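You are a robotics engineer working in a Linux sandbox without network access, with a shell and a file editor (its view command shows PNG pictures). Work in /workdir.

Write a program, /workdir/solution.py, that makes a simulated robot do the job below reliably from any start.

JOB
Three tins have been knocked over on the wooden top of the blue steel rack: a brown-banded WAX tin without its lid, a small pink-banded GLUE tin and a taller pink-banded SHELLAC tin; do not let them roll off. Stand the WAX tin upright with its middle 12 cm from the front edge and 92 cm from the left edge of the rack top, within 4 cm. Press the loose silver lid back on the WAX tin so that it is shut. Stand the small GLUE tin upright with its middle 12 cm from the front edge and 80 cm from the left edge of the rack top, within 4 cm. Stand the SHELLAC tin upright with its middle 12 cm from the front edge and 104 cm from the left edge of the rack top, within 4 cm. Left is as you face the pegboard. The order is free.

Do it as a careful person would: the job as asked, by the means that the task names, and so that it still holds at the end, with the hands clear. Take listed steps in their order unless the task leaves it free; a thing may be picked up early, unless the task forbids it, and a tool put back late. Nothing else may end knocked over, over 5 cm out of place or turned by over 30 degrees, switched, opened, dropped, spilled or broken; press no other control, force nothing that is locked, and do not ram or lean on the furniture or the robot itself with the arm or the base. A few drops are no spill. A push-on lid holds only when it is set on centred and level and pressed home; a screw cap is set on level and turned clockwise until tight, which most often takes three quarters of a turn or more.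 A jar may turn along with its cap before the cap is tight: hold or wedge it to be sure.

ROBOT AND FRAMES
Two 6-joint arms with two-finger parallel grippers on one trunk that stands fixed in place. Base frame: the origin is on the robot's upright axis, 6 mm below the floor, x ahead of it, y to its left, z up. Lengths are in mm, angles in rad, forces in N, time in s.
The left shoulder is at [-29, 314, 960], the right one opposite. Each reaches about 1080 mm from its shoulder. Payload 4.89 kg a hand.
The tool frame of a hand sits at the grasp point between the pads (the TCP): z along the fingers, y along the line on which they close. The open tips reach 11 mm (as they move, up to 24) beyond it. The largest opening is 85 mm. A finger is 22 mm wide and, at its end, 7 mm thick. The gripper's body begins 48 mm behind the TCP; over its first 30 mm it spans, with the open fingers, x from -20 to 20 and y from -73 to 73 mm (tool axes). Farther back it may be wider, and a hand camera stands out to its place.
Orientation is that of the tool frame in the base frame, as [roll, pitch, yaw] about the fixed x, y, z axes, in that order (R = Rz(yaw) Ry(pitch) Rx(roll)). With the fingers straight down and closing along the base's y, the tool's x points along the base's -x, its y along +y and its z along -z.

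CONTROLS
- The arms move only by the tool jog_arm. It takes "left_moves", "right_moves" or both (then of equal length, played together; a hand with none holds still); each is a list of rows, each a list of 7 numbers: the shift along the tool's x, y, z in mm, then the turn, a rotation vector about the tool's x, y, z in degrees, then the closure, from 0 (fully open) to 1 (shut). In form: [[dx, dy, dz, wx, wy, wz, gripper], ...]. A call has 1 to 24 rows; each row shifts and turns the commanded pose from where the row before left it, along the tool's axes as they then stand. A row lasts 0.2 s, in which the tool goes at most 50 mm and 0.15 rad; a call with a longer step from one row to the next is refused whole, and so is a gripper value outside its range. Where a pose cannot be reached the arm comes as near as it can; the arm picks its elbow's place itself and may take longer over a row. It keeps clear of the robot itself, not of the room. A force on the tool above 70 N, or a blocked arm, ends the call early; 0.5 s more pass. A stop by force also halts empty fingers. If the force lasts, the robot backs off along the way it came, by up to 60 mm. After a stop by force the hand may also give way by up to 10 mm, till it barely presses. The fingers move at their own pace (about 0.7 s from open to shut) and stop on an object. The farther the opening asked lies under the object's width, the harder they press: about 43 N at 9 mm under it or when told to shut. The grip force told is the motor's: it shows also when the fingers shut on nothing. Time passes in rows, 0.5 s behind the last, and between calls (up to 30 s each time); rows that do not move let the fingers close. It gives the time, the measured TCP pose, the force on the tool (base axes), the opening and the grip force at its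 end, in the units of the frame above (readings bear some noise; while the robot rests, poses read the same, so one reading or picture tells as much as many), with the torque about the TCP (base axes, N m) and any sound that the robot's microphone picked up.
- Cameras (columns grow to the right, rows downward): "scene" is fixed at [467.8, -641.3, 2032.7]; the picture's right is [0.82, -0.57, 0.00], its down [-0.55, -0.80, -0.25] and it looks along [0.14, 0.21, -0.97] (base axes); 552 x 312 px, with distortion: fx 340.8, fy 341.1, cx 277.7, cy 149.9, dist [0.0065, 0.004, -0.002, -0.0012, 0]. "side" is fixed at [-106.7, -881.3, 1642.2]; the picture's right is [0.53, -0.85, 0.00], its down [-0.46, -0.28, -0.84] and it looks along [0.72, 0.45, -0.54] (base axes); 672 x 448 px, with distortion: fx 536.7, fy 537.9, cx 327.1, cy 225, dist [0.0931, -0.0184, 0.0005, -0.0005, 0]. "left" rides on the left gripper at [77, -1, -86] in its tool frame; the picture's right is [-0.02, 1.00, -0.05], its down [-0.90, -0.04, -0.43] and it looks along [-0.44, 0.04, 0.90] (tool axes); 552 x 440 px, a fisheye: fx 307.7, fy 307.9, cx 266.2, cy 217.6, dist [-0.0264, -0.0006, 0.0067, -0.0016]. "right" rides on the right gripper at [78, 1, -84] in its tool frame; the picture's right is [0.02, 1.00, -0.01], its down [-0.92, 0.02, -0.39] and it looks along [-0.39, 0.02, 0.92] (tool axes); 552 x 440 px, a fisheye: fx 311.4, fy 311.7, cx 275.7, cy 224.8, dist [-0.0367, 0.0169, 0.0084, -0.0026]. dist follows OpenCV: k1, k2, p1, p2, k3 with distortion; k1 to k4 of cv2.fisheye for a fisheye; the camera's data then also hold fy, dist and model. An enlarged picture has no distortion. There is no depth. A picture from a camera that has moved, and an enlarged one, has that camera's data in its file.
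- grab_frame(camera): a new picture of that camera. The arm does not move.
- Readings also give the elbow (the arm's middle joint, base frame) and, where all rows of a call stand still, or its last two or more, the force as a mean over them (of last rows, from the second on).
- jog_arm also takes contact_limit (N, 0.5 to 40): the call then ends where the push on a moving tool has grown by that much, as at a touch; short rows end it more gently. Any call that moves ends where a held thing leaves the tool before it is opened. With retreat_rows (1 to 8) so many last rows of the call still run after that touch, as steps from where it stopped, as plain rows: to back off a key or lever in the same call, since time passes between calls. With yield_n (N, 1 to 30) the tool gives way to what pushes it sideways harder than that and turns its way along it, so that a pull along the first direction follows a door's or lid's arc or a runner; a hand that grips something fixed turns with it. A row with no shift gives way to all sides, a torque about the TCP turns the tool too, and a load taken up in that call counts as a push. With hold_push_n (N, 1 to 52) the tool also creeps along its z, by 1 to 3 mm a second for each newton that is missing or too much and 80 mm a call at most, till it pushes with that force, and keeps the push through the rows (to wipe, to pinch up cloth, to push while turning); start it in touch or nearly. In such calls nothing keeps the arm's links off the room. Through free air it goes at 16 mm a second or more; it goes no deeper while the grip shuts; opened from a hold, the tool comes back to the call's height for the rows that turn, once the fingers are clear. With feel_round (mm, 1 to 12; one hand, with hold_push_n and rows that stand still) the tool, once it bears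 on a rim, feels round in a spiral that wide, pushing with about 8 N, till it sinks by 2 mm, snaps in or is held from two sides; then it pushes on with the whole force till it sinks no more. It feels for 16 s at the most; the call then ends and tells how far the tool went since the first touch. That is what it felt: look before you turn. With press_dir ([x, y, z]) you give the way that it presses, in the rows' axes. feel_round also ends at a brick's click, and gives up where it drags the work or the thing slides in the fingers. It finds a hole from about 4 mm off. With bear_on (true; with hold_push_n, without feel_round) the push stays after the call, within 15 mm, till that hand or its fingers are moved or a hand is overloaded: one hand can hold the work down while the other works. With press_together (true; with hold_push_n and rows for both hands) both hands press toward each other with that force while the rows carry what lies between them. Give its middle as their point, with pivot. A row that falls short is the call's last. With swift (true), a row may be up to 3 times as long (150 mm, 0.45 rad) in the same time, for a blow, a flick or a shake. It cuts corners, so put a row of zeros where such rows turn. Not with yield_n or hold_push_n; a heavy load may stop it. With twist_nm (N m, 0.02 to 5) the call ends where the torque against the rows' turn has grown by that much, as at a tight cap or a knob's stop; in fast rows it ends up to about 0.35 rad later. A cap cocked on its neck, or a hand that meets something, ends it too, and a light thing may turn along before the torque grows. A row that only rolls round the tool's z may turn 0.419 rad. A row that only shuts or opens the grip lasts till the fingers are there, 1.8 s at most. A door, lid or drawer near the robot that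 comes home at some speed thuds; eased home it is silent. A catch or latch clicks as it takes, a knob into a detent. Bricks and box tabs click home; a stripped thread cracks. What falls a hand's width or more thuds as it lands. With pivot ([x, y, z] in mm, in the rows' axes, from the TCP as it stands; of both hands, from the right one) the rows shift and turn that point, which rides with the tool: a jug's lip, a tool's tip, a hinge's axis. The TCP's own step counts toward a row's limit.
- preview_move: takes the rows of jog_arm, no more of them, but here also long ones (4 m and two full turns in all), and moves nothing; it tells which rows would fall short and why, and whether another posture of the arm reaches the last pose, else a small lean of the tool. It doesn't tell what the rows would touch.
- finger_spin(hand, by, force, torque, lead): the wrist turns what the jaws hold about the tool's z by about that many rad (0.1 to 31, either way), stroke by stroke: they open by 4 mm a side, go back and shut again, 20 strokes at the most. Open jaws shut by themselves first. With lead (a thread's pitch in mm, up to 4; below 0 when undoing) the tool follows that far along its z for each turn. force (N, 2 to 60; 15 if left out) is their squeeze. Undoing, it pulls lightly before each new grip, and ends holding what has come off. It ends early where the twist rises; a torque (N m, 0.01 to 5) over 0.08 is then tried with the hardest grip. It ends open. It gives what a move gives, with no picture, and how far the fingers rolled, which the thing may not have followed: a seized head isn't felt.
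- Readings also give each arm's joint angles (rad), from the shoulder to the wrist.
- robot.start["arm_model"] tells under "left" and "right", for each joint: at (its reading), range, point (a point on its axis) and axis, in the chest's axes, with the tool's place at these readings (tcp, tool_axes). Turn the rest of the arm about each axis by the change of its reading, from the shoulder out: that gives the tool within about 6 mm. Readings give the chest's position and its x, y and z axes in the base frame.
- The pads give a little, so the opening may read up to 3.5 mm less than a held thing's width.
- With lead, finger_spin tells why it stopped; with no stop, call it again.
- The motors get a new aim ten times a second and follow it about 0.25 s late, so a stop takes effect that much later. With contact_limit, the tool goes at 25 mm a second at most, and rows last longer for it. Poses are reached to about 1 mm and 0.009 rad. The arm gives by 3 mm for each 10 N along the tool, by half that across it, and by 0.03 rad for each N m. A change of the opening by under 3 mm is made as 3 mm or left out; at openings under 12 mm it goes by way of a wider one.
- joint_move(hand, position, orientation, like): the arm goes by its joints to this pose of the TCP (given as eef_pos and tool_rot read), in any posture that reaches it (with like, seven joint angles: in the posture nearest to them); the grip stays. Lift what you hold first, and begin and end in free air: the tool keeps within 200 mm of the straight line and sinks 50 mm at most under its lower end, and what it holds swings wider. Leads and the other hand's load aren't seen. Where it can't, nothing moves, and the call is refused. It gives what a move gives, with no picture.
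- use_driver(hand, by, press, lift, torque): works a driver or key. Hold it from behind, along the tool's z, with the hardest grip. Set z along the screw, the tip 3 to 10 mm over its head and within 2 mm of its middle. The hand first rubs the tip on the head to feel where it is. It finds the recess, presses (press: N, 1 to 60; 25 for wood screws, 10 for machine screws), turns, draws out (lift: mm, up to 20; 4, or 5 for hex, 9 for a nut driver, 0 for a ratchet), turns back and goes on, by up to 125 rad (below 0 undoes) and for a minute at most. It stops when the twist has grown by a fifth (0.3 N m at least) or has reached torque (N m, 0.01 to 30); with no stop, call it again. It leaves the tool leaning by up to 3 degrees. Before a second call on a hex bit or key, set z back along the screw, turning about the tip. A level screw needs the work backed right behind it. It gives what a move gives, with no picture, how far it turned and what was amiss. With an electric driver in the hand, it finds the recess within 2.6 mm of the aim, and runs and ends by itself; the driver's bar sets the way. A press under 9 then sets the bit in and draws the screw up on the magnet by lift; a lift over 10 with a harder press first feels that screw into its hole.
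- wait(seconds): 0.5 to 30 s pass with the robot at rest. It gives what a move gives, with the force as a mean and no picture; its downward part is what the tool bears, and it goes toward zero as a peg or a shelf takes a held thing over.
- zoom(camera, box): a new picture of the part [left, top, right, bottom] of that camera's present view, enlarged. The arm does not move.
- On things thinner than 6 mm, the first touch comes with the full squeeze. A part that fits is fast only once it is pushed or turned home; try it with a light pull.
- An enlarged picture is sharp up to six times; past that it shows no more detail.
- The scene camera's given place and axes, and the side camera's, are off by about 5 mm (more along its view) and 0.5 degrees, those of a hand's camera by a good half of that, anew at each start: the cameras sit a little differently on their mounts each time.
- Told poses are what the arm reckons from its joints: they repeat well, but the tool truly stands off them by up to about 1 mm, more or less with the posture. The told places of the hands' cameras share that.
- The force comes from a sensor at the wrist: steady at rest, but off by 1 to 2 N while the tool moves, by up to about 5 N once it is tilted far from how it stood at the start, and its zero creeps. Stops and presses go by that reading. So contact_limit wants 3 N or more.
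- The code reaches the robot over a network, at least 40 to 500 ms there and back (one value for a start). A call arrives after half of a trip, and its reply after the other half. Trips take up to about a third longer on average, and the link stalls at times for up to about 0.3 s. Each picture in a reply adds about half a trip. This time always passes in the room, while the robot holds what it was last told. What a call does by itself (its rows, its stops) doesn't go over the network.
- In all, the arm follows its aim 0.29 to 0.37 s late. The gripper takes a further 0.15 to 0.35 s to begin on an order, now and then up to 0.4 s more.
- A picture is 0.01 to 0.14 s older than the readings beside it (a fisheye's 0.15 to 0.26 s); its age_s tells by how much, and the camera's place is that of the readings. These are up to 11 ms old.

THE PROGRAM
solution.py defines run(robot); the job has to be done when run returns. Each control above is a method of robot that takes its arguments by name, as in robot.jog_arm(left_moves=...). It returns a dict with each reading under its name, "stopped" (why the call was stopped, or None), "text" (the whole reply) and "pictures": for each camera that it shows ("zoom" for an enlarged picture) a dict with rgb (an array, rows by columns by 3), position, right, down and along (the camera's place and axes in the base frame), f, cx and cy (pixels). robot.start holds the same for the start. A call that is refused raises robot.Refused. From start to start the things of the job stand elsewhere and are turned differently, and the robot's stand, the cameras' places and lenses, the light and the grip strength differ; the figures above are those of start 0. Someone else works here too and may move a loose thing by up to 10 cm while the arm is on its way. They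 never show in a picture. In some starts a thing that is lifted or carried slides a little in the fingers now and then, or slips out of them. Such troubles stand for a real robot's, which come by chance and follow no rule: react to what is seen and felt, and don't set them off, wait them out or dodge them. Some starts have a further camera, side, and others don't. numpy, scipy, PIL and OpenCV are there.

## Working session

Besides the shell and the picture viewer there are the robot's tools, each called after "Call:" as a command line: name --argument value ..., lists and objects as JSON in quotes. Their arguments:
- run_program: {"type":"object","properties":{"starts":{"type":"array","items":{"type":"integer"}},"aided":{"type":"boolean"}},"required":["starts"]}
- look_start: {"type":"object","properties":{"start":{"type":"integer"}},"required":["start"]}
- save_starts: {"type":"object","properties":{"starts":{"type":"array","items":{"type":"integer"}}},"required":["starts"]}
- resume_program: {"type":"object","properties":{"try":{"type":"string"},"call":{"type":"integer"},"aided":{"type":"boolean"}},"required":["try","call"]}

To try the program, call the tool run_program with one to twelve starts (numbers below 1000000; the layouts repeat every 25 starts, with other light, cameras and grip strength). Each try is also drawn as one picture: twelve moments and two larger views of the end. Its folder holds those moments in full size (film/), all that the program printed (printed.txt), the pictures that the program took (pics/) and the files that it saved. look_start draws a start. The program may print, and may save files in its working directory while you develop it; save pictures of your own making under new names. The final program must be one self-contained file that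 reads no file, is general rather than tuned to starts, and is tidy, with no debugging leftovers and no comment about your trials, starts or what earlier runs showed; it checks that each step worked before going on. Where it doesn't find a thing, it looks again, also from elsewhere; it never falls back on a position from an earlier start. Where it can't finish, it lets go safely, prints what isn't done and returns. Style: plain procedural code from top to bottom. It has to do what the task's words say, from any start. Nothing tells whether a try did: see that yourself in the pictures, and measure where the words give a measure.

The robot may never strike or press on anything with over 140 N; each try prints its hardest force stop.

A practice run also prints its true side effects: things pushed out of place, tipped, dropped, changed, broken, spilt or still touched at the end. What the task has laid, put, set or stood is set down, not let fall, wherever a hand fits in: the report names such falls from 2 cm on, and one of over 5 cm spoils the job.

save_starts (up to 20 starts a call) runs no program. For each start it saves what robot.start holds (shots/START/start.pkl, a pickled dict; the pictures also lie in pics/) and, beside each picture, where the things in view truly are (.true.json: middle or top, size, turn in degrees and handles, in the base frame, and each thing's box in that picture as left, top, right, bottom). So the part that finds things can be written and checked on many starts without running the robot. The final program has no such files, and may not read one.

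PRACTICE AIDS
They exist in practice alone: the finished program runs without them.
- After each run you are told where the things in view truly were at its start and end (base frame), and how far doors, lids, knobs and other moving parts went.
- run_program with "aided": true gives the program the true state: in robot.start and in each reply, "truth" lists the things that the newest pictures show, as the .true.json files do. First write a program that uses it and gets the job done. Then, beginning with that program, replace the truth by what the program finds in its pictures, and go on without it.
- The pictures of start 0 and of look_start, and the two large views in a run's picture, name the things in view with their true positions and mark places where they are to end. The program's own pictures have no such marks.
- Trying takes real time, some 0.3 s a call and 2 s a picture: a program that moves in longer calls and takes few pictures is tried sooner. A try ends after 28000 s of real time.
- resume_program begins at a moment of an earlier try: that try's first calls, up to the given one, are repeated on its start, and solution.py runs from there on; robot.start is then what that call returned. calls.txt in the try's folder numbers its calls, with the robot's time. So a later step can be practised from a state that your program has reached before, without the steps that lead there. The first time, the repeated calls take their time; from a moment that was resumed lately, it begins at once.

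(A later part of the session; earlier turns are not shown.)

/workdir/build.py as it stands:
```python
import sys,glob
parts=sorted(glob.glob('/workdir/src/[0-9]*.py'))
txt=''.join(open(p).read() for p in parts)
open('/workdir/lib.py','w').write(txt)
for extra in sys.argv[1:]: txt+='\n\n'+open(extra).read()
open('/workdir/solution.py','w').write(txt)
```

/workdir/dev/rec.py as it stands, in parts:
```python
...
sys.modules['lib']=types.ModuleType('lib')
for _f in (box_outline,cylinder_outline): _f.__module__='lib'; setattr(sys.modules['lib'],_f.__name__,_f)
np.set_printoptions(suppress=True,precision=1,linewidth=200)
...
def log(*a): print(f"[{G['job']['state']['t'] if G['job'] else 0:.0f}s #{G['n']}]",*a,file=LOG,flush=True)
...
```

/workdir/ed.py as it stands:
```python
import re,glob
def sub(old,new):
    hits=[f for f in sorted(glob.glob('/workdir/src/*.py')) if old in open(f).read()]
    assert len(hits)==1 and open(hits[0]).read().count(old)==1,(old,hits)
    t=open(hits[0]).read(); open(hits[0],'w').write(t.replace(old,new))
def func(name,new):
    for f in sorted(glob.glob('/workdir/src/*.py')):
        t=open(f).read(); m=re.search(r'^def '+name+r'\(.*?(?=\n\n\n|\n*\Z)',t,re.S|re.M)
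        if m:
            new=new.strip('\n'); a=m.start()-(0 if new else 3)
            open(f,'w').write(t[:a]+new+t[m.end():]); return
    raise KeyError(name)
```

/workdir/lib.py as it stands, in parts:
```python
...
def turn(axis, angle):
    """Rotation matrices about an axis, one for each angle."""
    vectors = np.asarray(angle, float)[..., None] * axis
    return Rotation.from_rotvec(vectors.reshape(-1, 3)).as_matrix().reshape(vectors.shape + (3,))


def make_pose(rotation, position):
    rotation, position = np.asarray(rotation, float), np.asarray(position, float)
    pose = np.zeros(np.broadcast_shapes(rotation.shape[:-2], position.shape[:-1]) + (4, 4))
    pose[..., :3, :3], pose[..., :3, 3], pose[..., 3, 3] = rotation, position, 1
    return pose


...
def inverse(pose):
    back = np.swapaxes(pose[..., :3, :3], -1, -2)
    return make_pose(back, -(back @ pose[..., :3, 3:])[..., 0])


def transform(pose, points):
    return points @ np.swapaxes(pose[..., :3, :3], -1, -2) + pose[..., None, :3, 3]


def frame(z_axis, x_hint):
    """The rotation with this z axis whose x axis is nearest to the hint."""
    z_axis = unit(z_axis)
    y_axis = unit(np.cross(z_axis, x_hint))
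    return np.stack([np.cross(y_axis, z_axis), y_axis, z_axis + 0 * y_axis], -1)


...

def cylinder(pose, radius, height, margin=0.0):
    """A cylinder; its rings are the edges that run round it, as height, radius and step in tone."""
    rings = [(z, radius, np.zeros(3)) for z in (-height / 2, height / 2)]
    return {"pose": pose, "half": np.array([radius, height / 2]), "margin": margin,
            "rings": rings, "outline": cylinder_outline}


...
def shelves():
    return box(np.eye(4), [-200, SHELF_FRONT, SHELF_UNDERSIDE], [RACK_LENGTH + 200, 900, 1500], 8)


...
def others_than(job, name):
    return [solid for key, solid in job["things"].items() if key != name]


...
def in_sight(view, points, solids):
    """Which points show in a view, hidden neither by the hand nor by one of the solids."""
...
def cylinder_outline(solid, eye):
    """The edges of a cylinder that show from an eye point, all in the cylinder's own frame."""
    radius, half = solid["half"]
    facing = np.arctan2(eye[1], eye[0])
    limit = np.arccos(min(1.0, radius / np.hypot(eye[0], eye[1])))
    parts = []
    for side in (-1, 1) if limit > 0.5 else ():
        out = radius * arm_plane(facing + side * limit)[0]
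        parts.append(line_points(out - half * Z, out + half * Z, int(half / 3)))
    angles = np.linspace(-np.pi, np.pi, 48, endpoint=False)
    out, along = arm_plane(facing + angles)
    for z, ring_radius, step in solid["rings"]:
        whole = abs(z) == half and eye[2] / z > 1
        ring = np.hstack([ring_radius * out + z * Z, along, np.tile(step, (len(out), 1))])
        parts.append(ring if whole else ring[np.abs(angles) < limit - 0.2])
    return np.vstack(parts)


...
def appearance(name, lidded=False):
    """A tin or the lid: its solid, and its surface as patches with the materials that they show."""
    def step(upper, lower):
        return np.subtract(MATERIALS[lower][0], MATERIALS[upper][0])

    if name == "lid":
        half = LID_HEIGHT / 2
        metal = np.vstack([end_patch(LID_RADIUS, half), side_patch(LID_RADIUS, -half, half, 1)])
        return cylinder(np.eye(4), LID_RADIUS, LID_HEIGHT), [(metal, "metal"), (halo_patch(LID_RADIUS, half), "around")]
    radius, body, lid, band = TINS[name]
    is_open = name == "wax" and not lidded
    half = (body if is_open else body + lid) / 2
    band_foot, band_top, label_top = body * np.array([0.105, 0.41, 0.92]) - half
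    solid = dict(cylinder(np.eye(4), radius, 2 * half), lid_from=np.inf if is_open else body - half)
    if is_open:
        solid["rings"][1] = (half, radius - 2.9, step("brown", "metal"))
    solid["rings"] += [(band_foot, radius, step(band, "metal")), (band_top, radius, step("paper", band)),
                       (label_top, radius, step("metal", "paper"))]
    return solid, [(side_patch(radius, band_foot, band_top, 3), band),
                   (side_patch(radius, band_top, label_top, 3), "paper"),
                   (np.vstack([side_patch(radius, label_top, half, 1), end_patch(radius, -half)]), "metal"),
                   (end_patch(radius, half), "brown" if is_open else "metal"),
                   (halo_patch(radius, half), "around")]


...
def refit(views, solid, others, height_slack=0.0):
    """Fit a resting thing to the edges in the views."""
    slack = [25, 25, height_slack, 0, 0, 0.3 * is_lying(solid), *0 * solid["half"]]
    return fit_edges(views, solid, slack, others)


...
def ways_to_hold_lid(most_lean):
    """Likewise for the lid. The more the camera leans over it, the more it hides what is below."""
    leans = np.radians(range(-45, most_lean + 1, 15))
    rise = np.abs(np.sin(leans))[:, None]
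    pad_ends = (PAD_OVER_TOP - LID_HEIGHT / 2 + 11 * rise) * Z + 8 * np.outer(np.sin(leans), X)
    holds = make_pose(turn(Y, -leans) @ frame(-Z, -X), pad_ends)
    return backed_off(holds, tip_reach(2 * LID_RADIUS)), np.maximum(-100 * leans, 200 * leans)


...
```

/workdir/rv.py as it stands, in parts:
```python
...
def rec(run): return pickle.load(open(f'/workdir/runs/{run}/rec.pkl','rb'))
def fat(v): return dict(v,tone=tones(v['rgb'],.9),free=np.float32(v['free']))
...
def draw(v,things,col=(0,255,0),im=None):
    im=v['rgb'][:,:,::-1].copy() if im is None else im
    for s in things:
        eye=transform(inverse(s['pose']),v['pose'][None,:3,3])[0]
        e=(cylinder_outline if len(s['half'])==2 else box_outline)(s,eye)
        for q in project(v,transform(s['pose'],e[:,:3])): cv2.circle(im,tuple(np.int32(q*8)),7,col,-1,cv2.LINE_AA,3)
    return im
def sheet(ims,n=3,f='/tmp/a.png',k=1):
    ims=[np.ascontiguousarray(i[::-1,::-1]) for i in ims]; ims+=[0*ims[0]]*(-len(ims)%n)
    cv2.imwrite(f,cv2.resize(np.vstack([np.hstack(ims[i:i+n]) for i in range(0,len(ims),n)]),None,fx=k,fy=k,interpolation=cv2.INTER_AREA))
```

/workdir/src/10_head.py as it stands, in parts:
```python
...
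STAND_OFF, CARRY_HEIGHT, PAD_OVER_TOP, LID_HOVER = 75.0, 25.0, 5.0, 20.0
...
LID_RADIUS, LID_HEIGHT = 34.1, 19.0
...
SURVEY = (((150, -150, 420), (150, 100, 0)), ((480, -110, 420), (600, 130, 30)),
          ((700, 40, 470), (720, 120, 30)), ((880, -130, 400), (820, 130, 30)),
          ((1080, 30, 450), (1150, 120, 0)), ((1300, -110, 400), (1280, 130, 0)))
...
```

Call:
run_program --starts '[100,102,105,118,119,120]' --aided true

```text
start 100: the program ran to its end; ended at 263 s after 120 calls; force stops 0; side effects: none; picture: runs/019_start100/film.png
truly, at the start (base frame, mm): wax tin middle [715.0, -246.0, 969.0], turned -90.0 degrees; steel rack top top [730.0, -434.0, 821.0], turned -90.0 degrees; glue tin middle [630.0, -245.0, 945.0], turned -90.0 degrees; shellac tin middle [660.0, -822.0, 855.0], turned -94.0 degrees; glue tin lid middle [630.0, -245.0, 988.0], turned -90.0 degrees
truly, at the end (base frame, mm): wax tin middle [671.0, -508.0, 881.0], turned -123.0 degrees; steel rack top top [730.0, -434.0, 821.0], turned -90.0 degrees; glue tin middle [670.0, -389.0, 858.0], turned -92.0 degrees; shellac tin middle [671.0, -629.0, 875.0], turned -111.0 degrees
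sR gR wR lR surveys 2

start 102: the program ran to its end; ended at 595 s after 226 calls; force stops 0; side effects: none; picture: runs/019_start102/film.png
truly, at the start (base frame, mm): wax tin middle [771.0, 309.0, 842.0], turned -118.0 degrees; steel rack top top [832.0, 233.0, 809.0], turned -45.0 degrees; glue tin middle [627.0, 294.0, 846.0], turned -45.0 degrees; shellac tin middle [995.0, -28.0, 863.0], turned -45.0 degrees; chalk paint tin lid middle [619.0, 596.0, 1136.0], turned -68.0 degrees; chalk paint tin lid middle [708.0, 508.0, 1136.0], turned 24.0 degrees
truly, at the end (base frame, mm): wax tin middle [845.0, 137.0, 869.0], turned 105.0 degrees; steel rack top top [832.0, 233.0, 809.0], turned -45.0 degrees; glue tin middle [756.0, 219.0, 846.0], turned -143.0 degrees; shellac tin middle [928.0, 51.0, 863.0], turned -34.0 degrees; chalk paint tin lid middle [619.0, 596.0, 1136.0], turned -68.0 degrees; chalk paint tin lid middle [708.0, 508.0, 1136.0], turned 24.0 degrees; chalk paint tin middle [619.0, 596.0, 1073.0], turned -68.0 degrees
wL gL wR! sR wR lR! lL surveys 4

start 105: the program ran to its end; ended at 242 s after 123 calls; force stops 0; side effects: none; picture: runs/019_start105/film.png
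truly, at the start (base frame, mm): wax tin middle [708.0, 357.0, 958.0], turned -49.0 degrees; steel rack top top [845.0, 234.0, 806.0], turned -43.0 degrees; glue tin middle [640.0, 294.0, 935.0], turned -66.0 degrees; shellac tin middle [1024.0, -28.0, 860.0], turned -43.0 degrees; chalk paint tin lid middle [632.0, 589.0, 1132.0], turned 47.0 degrees; chalk paint tin lid middle [700.0, 518.0, 1132.0], turned -56.0 degrees; chalk paint tin middle [632.0, 589.0, 1069.0], turned 47.0 degrees; chalk paint tin middle [700.0, 518.0, 1069.0], turned -56.0 degrees; chalk paint tin lid middle [781.0, 440.0, 1132.0], turned -8.0 degrees; chalk paint tin middle [781.0, 440.0, 1069.0], turned -8.0 degrees; glue tin lid middle [640.0, 294.0, 977.0], turned -66.0 degrees; narrow paint brush middle [496.0, 777.0, 1296.0], turned -43.0 degrees; oil tin middle [844.0, 390.0, 1313.0], turned -64.0 degrees; chalk paint tin lid middle [864.0, 365.0, 1132.0], turned -64.0 degrees; oil tin lid middle [844.0, 390.0, 1366.0], turned -64.0 degrees; wicks box middle [611.0, 386.0, 852.0], turned -49.0 degrees
truly, at the end (base frame, mm): wax tin middle [857.0, 142.0, 866.0], turned -51.0 degrees; steel rack top top [845.0, 234.0, 806.0], turned -43.0 degrees; glue tin middle [768.0, 221.0, 842.0], turned -78.0 degrees; shellac tin middle [945.0, 59.0, 860.0], turned -39.0 degrees; chalk paint tin lid middle [632.0, 589.0, 1132.0], turned 47.0 degrees; chalk paint tin lid middle [700.0, 518.0, 1132.0], turned -56.0 degrees; chalk paint tin middle [632.0, 589.0, 1069.0], turned 47.0 degrees
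gR wR sR lL surveys 2

start 118: the program ran to its end; ended at 333 s after 151 calls; force stops 0; side effects: none; picture: runs/019_start118/film.png
truly, at the start (base frame, mm): wax tin middle [707.0, 274.0, 957.0], turned -47.0 degrees; steel rack top top [847.0, 146.0, 813.0], turned -47.0 degrees; glue tin middle [599.0, 193.0, 843.0], turned -43.0 degrees; shellac tin middle [1067.0, -117.0, 867.0], turned -47.0 degrees; chalk paint tin lid middle [658.0, 526.0, 1139.0], turned 4.0 degrees; chalk paint tin lid middle [721.0, 444.0, 1139.0], turned -65.0 degrees; chalk paint tin middle [658.0, 526.0, 1076.0], turned 4.0 degrees; chalk paint tin middle [721.0, 444.0, 1076.0], turned -65.0 degrees
truly, at the end (base frame, mm): wax tin middle [855.0, 51.0, 873.0], turned -54.0 degrees; steel rack top top [847.0, 146.0, 813.0], turned -47.0 degrees; glue tin middle [773.0, 137.0, 849.0], turned -152.0 degrees; shellac tin middle [935.0, -39.0, 867.0], turned -8.0 degrees; chalk paint tin lid middle [658.0, 526.0, 1139.0], turned 4.0 degrees; chalk paint tin lid middle [721.0, 444.0, 1139.0], turned -65.0 degrees; chalk paint tin middle [658.0, 526.0, 1076.0], turned 4.0 degrees; narrow paint brush middle [540.0, 715.0, 1303.0], turned -47.0 degrees; chalk paint tin middle [721.0, 444.0, 1076.0], turned -65.0 degrees
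truly, parts that move: white pail bail turns from 0 (shut) to 236 (open) degrees: -0 at the start, -0 to -0 on the way, -0 at the end
solution.py:1064: RuntimeWarning: Mean of empty slice.
  if np.linalg.norm(eye) < 450 and in_sight(view, edges, others).mean() > 0.4:
  ret = ret.dtype.type(ret / rcount)
gR wR sR! lL sR surveys 3

start 119: the program ran to its end; ended at 269 s after 123 calls; force stops 0; side effects: none; picture: runs/019_start119/film.png
truly, at the start (base frame, mm): wax tin middle [726.0, -397.0, 854.0], turned 175.0 degrees; steel rack top top [703.0, -516.0, 820.0], turned -94.0 degrees; glue tin middle [557.0, -341.0, 851.0], turned -7.0 degrees; shellac tin middle [595.0, -1004.0, 874.0], turned -94.0 degrees
truly, at the end (base frame, mm): wax tin middle [638.0, -589.0, 881.0], turned -117.0 degrees; steel rack top top [703.0, -516.0, 820.0], turned -94.0 degrees; glue tin middle [646.0, -468.0, 857.0], turned 62.0 degrees; shellac tin middle [629.0, -708.0, 874.0], turned -14.0 degrees
wR sR gR lR surveys 2

start 120: the program ran to its end; ended at 333 s after 163 calls; force stops 0; side effects: none; picture: runs/019_start120/film.png
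truly, at the start (base frame, mm): wax tin middle [614.0, 398.0, 966.0], turned -39.0 degrees; steel rack top top [790.0, 294.0, 816.0], turned -39.0 degrees; glue tin middle [557.0, 338.0, 943.0], turned -128.0 degrees; shellac tin middle [1034.0, 51.0, 869.0], turned -39.0 degrees; chalk paint tin lid middle [550.0, 632.0, 1142.0], turned 18.0 degrees; chalk paint tin lid middle [645.0, 564.0, 1142.0], turned -36.0 degrees; glue tin lid middle [557.0, 338.0, 985.0], turned -128.0 degrees; chalk paint tin middle [550.0, 632.0, 1079.0], turned 18.0 degrees; chalk paint tin middle [645.0, 564.0, 1079.0], turned -36.0 degrees; chalk paint tin lid middle [724.0, 508.0, 1142.0], turned -60.0 degrees; oil tin middle [779.0, 450.0, 1323.0], turned -60.0 degrees; oil tin lid middle [779.0, 450.0, 1376.0], turned -60.0 degrees; chalk paint tin middle [724.0, 508.0, 1079.0], turned -60.0 degrees; chalk paint tin lid middle [807.0, 437.0, 1142.0], turned -14.0 degrees; wicks box middle [521.0, 415.0, 861.0], turned -39.0 degrees; narrow paint brush middle [406.0, 814.0, 1306.0], turned -39.0 degrees
truly, at the end (base frame, mm): wax tin middle [810.0, 202.0, 876.0], turned -51.0 degrees; steel rack top top [790.0, 294.0, 816.0], turned -39.0 degrees; glue tin middle [716.0, 277.0, 852.0], turned -138.0 degrees; shellac tin middle [903.0, 126.0, 869.0], turned -5.0 degrees; chalk paint tin lid middle [550.0, 632.0, 1142.0], turned 18.0 degrees; chalk paint tin lid middle [645.0, 564.0, 1142.0], turned -36.0 degrees; chalk paint tin middle [550.0, 632.0, 1079.0], turned 18.0 degrees; chalk paint tin middle [645.0, 564.0, 1079.0], turned -36.0 degrees; chalk paint tin lid middle [724.0, 508.0, 1142.0], turned -60.0 degrees; oil tin middle [779.0, 450.0, 1323.0], turned -60.0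 degrees
truly, parts that move: white pail bail turns from 0 (shut) to 236 (open) degrees: -0 at the start, -0 to -0 on the way, -0 at the end
gR wR sR lR! lL surveys 3
```

```bash
cd /workdir && cat > odd.sh <<'EOF'
#!/bin/bash
# odd.sh NNN : the unusual lines of each log of a batch
for d in runs/$1_start${2:-*}; do echo "== $d"; awk '/MOVE/{mv=$0; next} /FAILED|STOPPED|False|NO PLAN|HEARD|Traceback/{ if($0 ~ /HEARD jog_arm snap/){s++; next} if($0 ~ /FAILED close_in|=> False/) {f=1; if(mv!=""){print mv; mv=""}; next} if(mv!=""){print mv; mv=""} print} /SURVEY/{last=$0; if(f){print; f=0; last=""}} END{print "snaps",s+0, last}' $d/log.txt | sed 's/  */ /g' | cut -c1-175; done
EOF
chmod +x odd.sh; ./odd.sh 019
```

```text
== runs/019_start100
snaps 1 [246s #119] SURVEY shel[1039 119 64]0.88 wax[919 120 72]0.90 glue[799 119 45]0.86 c c c cart[588 127 43]0.93 rack 0.90
== runs/019_start102
[166s #60] MOVE wax right cost 97 lean 60 z0 85.0 [918 121 35]L-30 -> [920 120 60]
[189s #68] confirm wax False 0.22 moved [0. 0. 0.] err [ 46.2 -41. -0.3] tilt 90.0/90
[228s #84] SURVEY shel[1146 111 64]0.89 glue[800 117 44]0.84 wax[874 160 33]L-380.87 lid[854 50 8]0.91 c c c cart[531 134 41]0.87 rack 0.80
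[346s #129] MOVE lid right cost 126 lean 30 z16 85.0 [854 50 8] -> [920 121 132]
[382s #146] confirm wax False 0.00 moved [0. 0. 0.] err [ 0.7 -0.4 0.5] tilt 0.0/0
[382s #146] FAILED centre_lid
[434s #168] SURVEY shel[1041 117 65]0.88 wax[921 119 62]0.89 glue[800 116 44]0.83 lid[856 46 9]0.93 c c c cart[531 133 41]0.83 rack 0.80
snaps 1 [574s #225] SURVEY wax[921 121 72]0.87 shel[1041 118 64]0.82 glue[800 115 44]0.81 c c c cart[531 133 41]0.92 rack 0.80
== runs/019_start105
snaps 1 [227s #122] SURVEY wax[921 118 74]0.84 shel[1041 118 66]0.83 glue[803 118 46]0.83 c c c cart[575 134 45]0.85 rack 0.94
== runs/019_start118
[137s #59] MOVE shellac right cost 155 lean 45 z32 85.0 [1188 163 64] -> [1040 120 62]
[154s #68] FAILED is_unchanged
[184s #84] SURVEY wax[922 118 66]0.77 glue[803 116 49]0.78 shel[1188 159 67]0.75 lid[853 46 12]0.88 c c c cart[593 143 42]0.84 rack 0.85
snaps 1 [317s #150] SURVEY wax[920 117 77]0.83 shel[1040 117 66]0.75 glue[801 115 50]0.78 c c c cart[592 142 43]0.83 rack 0.85
== runs/019_start119
snaps 1 [252s #122] SURVEY shel[1040 119 66]0.87 wax[921 119 73]0.91 glue[800 118 45]0.89 c c c cart[542 154 47]0.92 rack 0.92
== runs/019_start120
[156s #80] MOVE lid right cost 121 lean 30 z16 85.0 [856 48 10] -> [918 120 132]
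[183s #97] confirm wax False 0.00 moved [0. 0. 0.] err [-1.1 0.9 0.2] tilt 0.0/0
[183s #97] FAILED centre_lid
[225s #119] SURVEY wax[922 120 63]0.89 shel[1043 119 65]0.84 glue[801 119 44]0.87 lid[858 48 9]0.96 c c c cart[562 104 44]0.93 rack 0.93
snaps 1 [315s #162] SURVEY glue[801 120 44]0.88 wax[921 120 72]0.88 shel[1042 119 65]0.85 c c c cart[561 103 45]0.97 rack 0.93
```

View /workdir/runs/019_start102/film.png

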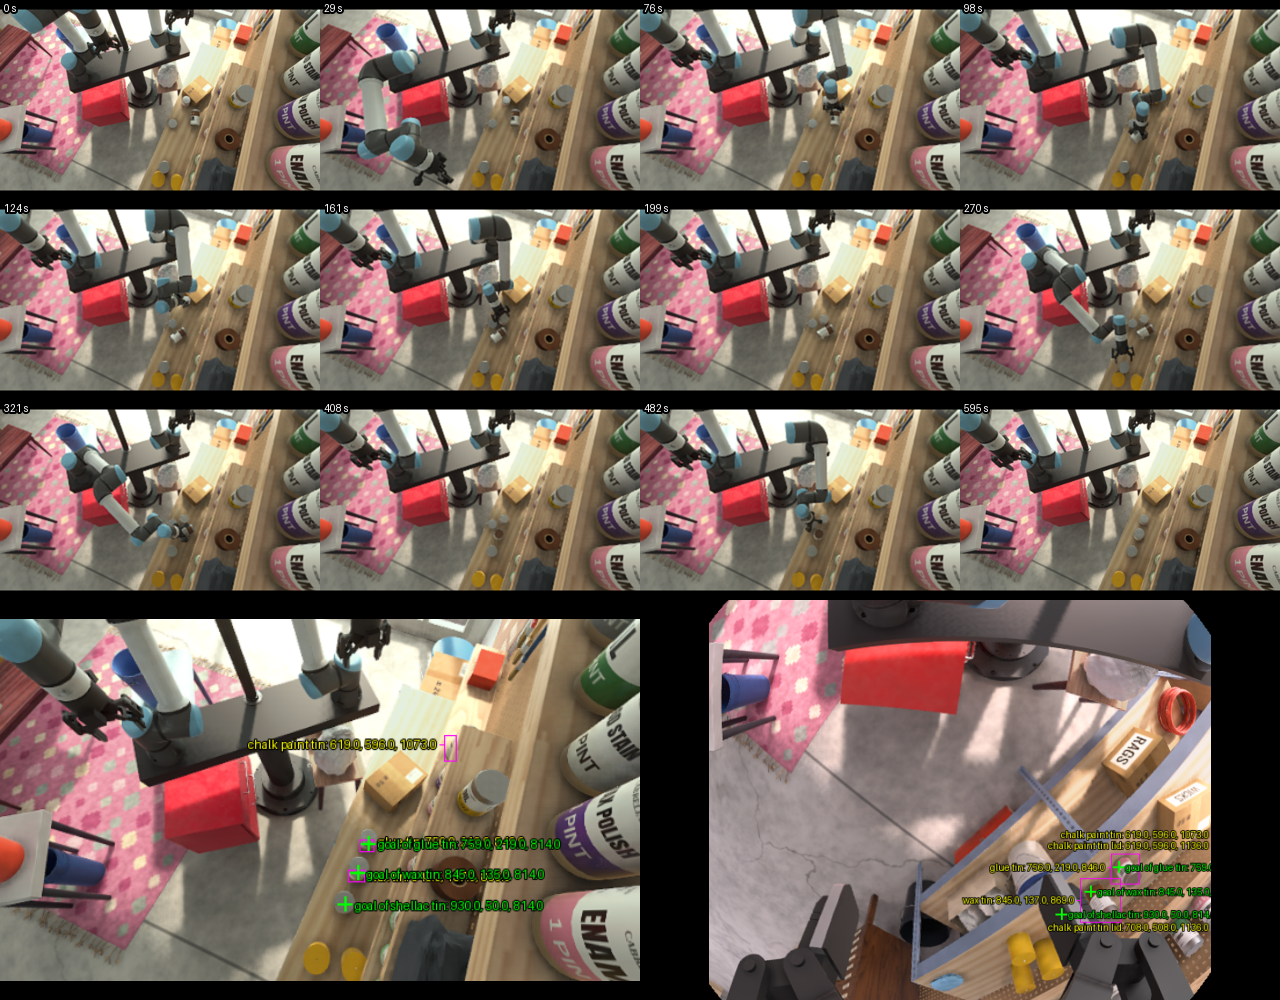

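```bash
cd /workdir && export OMP_NUM_THREADS=1 OPENBLAS_NUM_THREADS=1 && grep "MOVE lid" runs/019*/log.txt | cut -c1-130; sed -n '/#80\] MOVE lid/,/=> False/p' runs/019_start120/log.txt | cut -c1-140; python - <<'EOF'
from rv import *
ims=[]
for run in('019_start102','019_start120'):
    R=rec(run)
    C=[c for c in R['confirm'] if c['name']=='wax']
    i=[k for k,c in enumerate(C) if not c['ok']][-1]
    for c in C[i-1:i+2]:
        ims.append(draw(c['view'],[c['job']['things'][n] for n in('wax','lid')]))
sheet(ims,3,k=.8)
EOF
```

```text
runs/019_start100/log.txt:[175s #78] MOVE lid right cost 71 lean 0 z12 85.0 [852  48   9] -> [921 122 130]
runs/019_start102/log.txt:[346s #129] MOVE lid right cost 126 lean 30 z16 85.0 [854  50   8] -> [920 121 132]
runs/019_start102/log.txt:[434s #168] MOVE lid left cost 95 lean 15 z15 85.0 [856  46   9] -> [921 119 132]
runs/019_start105/log.txt:[153s #80] MOVE lid left cost 119 lean 15 z15 85.0 [857  47  12] -> [919 120 132]
runs/019_start118/log.txt:[184s #84] MOVE lid left cost 94 lean 15 z15 85.0 [853  46  12] -> [922 118 136]
runs/019_start119/log.txt:[184s #82] MOVE lid right cost 67 lean 0 z12 85.0 [851  47  11] -> [921 122 130]
runs/019_start120/log.txt:[156s #80] MOVE lid right cost 121 lean 30 z16 85.0 [856  48  10] -> [918 120 132]
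runs/019_start120/log.txt:[225s #119] MOVE lid left cost 97 lean 15 z15 85.0 [858  48   9] -> [922 120 132]
[156s #80] MOVE lid right cost 121 lean 30 z16 85.0 [856  48  10] -> [918 120 132]
[169s #87]   confirm lid True 1.00 moved [-2.9  0.9  0.1] err [-0.9  0.6 -1.4] tilt 0.0/0
[171s #89]   confirm lid True 1.00 moved [-0.1 -0.4 -0.1] err [-1.   0.2 -1.4] tilt 0.0/0
[173s #91]   confirm lid True 1.00 moved [ 0.2 -0.2 -0. ] err [-0.7  0.  -1.5] tilt 0.0/0
[179s #94]   shut 67.7 33.2 [-0.7, -0.8, -0.6]
[183s #96]   in hand lid True 1.00 x1 [-0.4 -0.  -0.4] 0.0° err [ 0.4  0.3 -1.9] tilt 0.1/0
[183s #97]   in hand lid True 1.00 x1 [ 0.  -0.  -0.1] 0.2° err [ 0.4  0.3 -1. ] tilt 0.4/0
[183s #97]   confirm wax False 0.00 moved [0. 0. 0.] err [-1.1  0.9  0.2] tilt 0.0/0
[183s #97]   FAILED centre_lid
[188s #99]   in hand lid True 1.00 x1 [ 0.1  0.1 -0.5] 1.0° err [ 0.3  0.3 -2.6] tilt 0.9/0
[193s #101]   lowered 24.5 of 33.8 67.7
[198s #105]   confirm lid True 1.00 moved [-0.9 -0.4  0.3] err [-1.3  0.4 -1.8] tilt 0.0/0
[198s #105]   => False
```

View /tmp/a.png

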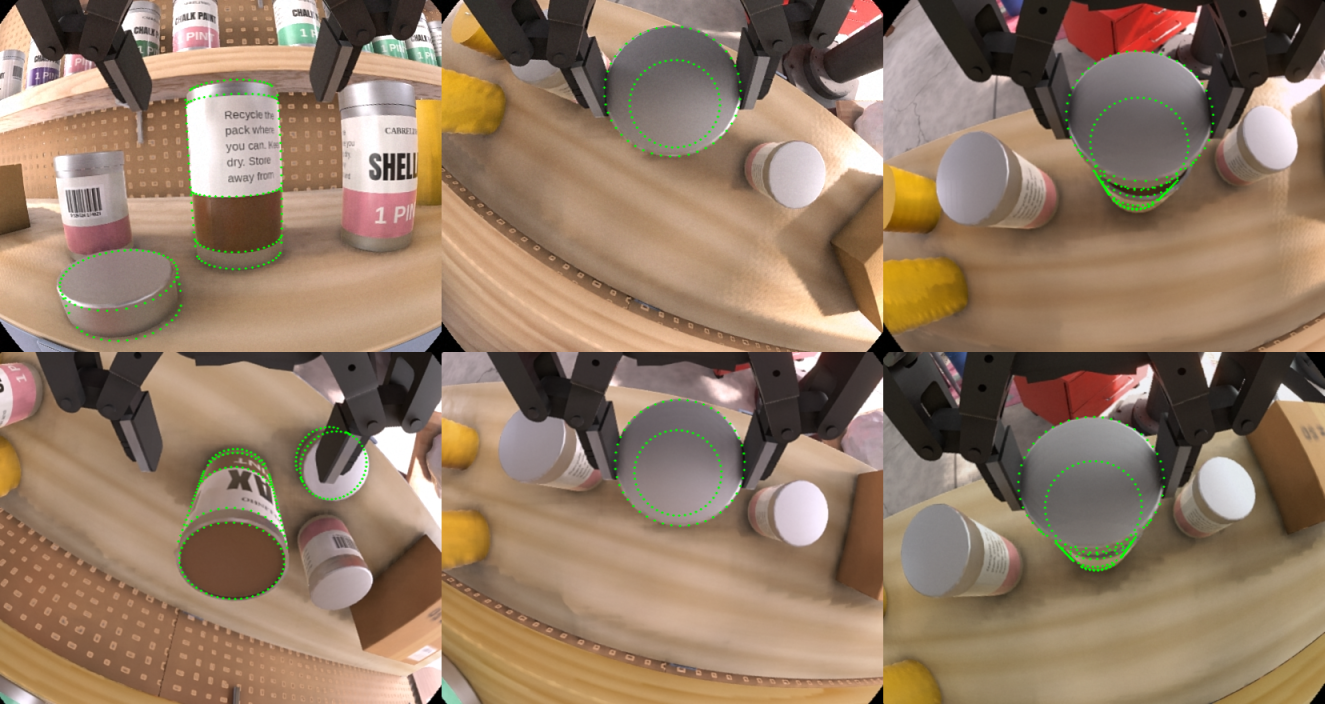

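```bash
cd /workdir && export OMP_NUM_THREADS=1 OPENBLAS_NUM_THREADS=1 && python - <<'EOF'
from ed import *
sub("""    pad_ends = (PAD_OVER_TOP - LID_HEIGHT / 2 + 11 * rise) * Z + 8 * np.outer(np.sin(leans), X)
    holds = make_pose(turn(Y, -leans) @ frame(-Z, -X), pad_ends)
""","""    pad_ends = (PAD_OVER_TOP - LID_HEIGHT / 2 + 11 * rise) * Z - 8 * np.outer(np.sin(leans), X)
    holds = make_pose(turn(Y, leans) @ frame(-Z, -X), pad_ends)
""")
sub("in_sight(view, edges, others).mean() > 0.4:","in_sight(view, edges, others).sum() > 0.4 * len(edges):")
EOF
python build.py dev/rec.py; python - <<'EOF'
from rv import *
ims=[]
for run,n in(('019_start118',68),('016_start102',142)):
    R=rec(run)
    for c in R['confirm']:
        if c['view']['n']==n:
            job=c['job']; view=fat(c['view']); im=draw(view,job['things'].values())
            for name,known in job['things'].items():
                others = others_than(job, name) + [shelves()]
                eye = transform(inverse(known["pose"]), view["pose"][None, :3, 3])[0]
                edges = transform(known["pose"], known["outline"](known, eye)[:, :3])
                s=refit([view],known,others,3); v=in_sight(view,edges,others)
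                print(name,int(np.linalg.norm(eye)),v.sum(),len(v),round(known['match'],2),round(s['match'],2),(s['pose']-known['pose'])[:3,3])
            ims.append(im)
sheet(ims,2)
EOF
```

```text
wax 325 70 164 0.92 0.88 [-2.4  0.5 -1.1]
glue 437 0 152 0.95 0.0 [0. 0. 0.]
shellac 194 124 124 0.94 0.97 [-0.1 -0.   0.2]
lid 416 9 73 0.82 1.0 [ 5.   8.  -0.1]
candle 0 338 74 74 0.92 0.92 [-1.4 -0.7  2.4]
candle 1 209 6 6 0.78 0.0 [0. 0. 0.]
candle 2 240 59 76 0.76 0.76 [-3.  -5.3  7. ]
carton 629 0 123 0.78 0.0 [0. 0. 0.]
shellac 441 0 164 0.9 0.0 [0. 0. 0.]
wax 221 150 156 0.87 0.85 [ 0.4  0.1 -0.4]
glue 397 3 152 0.98 0.0 [0. 0. 0.]
lid 312 38 73 0.99 0.41 [ 0.5  0.8 -0. ]
candle 0 597 30 80 0.96 0.91 [6.7 1.7 0.4]
candle 1 738 16 78 0.87 0.0 [0. 0. 0.]
candle 2 625 0 66 0.92 0.0 [0. 0. 0.]
carton 186 7 70 0.87 0.0 [0. 0. 0.]
```

View /tmp/a.png

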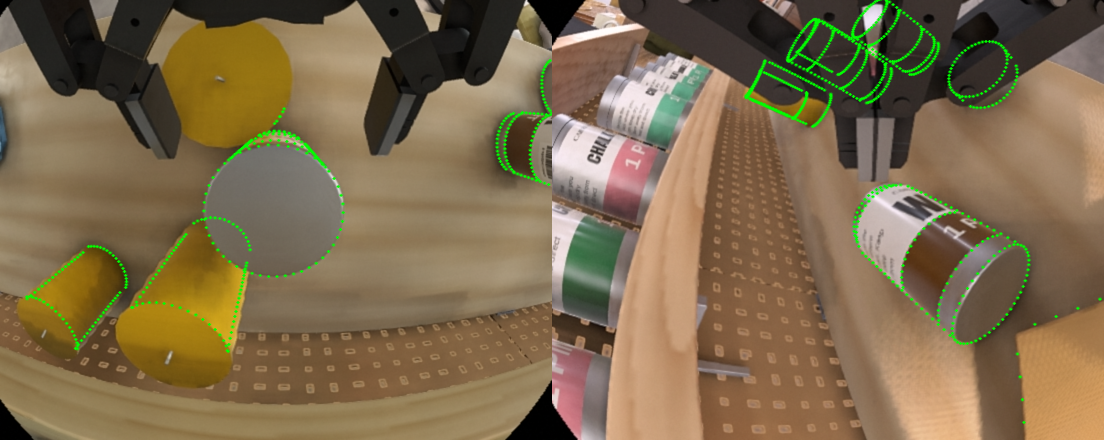

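```bash
cd /workdir && export OMP_NUM_THREADS=1 OPENBLAS_NUM_THREADS=1 && python - <<'EOF'
from ed import *
func('cylinder','''
def cylinder(pose, radius, height, margin=0.0):
    """A cylinder. Its rings are the edges round it: shares of half height and radius, step in tone."""
    return {"pose": pose, "half": np.array([radius, height / 2]), "margin": margin,
            "rings": [(level, 1, np.zeros(3)) for level in (-1, 1)], "outline": cylinder_outline}
''')
sub("""    for z, ring_radius, step in solid["rings"]:
        whole = abs(z) == half and eye[2] / z > 1
        ring = np.hstack([ring_radius * out + z * Z, along, np.tile(step, (len(out), 1))])
""","""    for level, width, step in solid["rings"]:
        whole = abs(level) == 1 and level * eye[2] > half
        ring = np.hstack([width * radius * out + level * half * Z, along, np.tile(step, (len(out), 1))])
""")
sub("""(half, radius - 2.9, step("brown", "metal"))""","""(1, 1 - 2.9 / radius, step("brown", "metal"))""")
sub("""[(band_foot, radius, step(band, "metal")), (band_top, radius, step("paper", band)),
                       (label_top, radius, step("metal", "paper"))]""","""[(band_foot / half, 1, step(band, "metal")), (band_top / half, 1, step("paper", band)),
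                       (label_top / half, 1, step("metal", "paper"))]""")
sub("in_sight(view, edges, others).sum() > 0.4 * len(edges):","in_sight(view, edges, others).sum() > max(15, 0.4 * len(edges)):")
EOF
python build.py dev/rec.py; grep -n "job{s}\|/tmp/job" t_find.py; time python t_find.py 2>&1 | cut -c1-190 | tail -27
```

```text
18:    job['things']=th; job['state']=d['start']; pickle.dump(job,open(f'/tmp/job{s}.pkl','wb'))
Traceback (most recent call last):
  File "/workdir/t_find.py", line 25, in <module>
    for c in ([c] if c else []): P=M@c['pose']; o+=f"box {c['score']:.2f} {np.linalg.norm(P[:3,3]-t['c']):.0f} {np.int32(2*c['half']-t['size'])} {np.degrees(np.arctan2(P[1,0],P[0,0]))-t['rya
                                                          ~^^^^^^^^^
KeyError: 'score'
real	0m10.988s
user	0m10.183s
sys	0m1.120s
```

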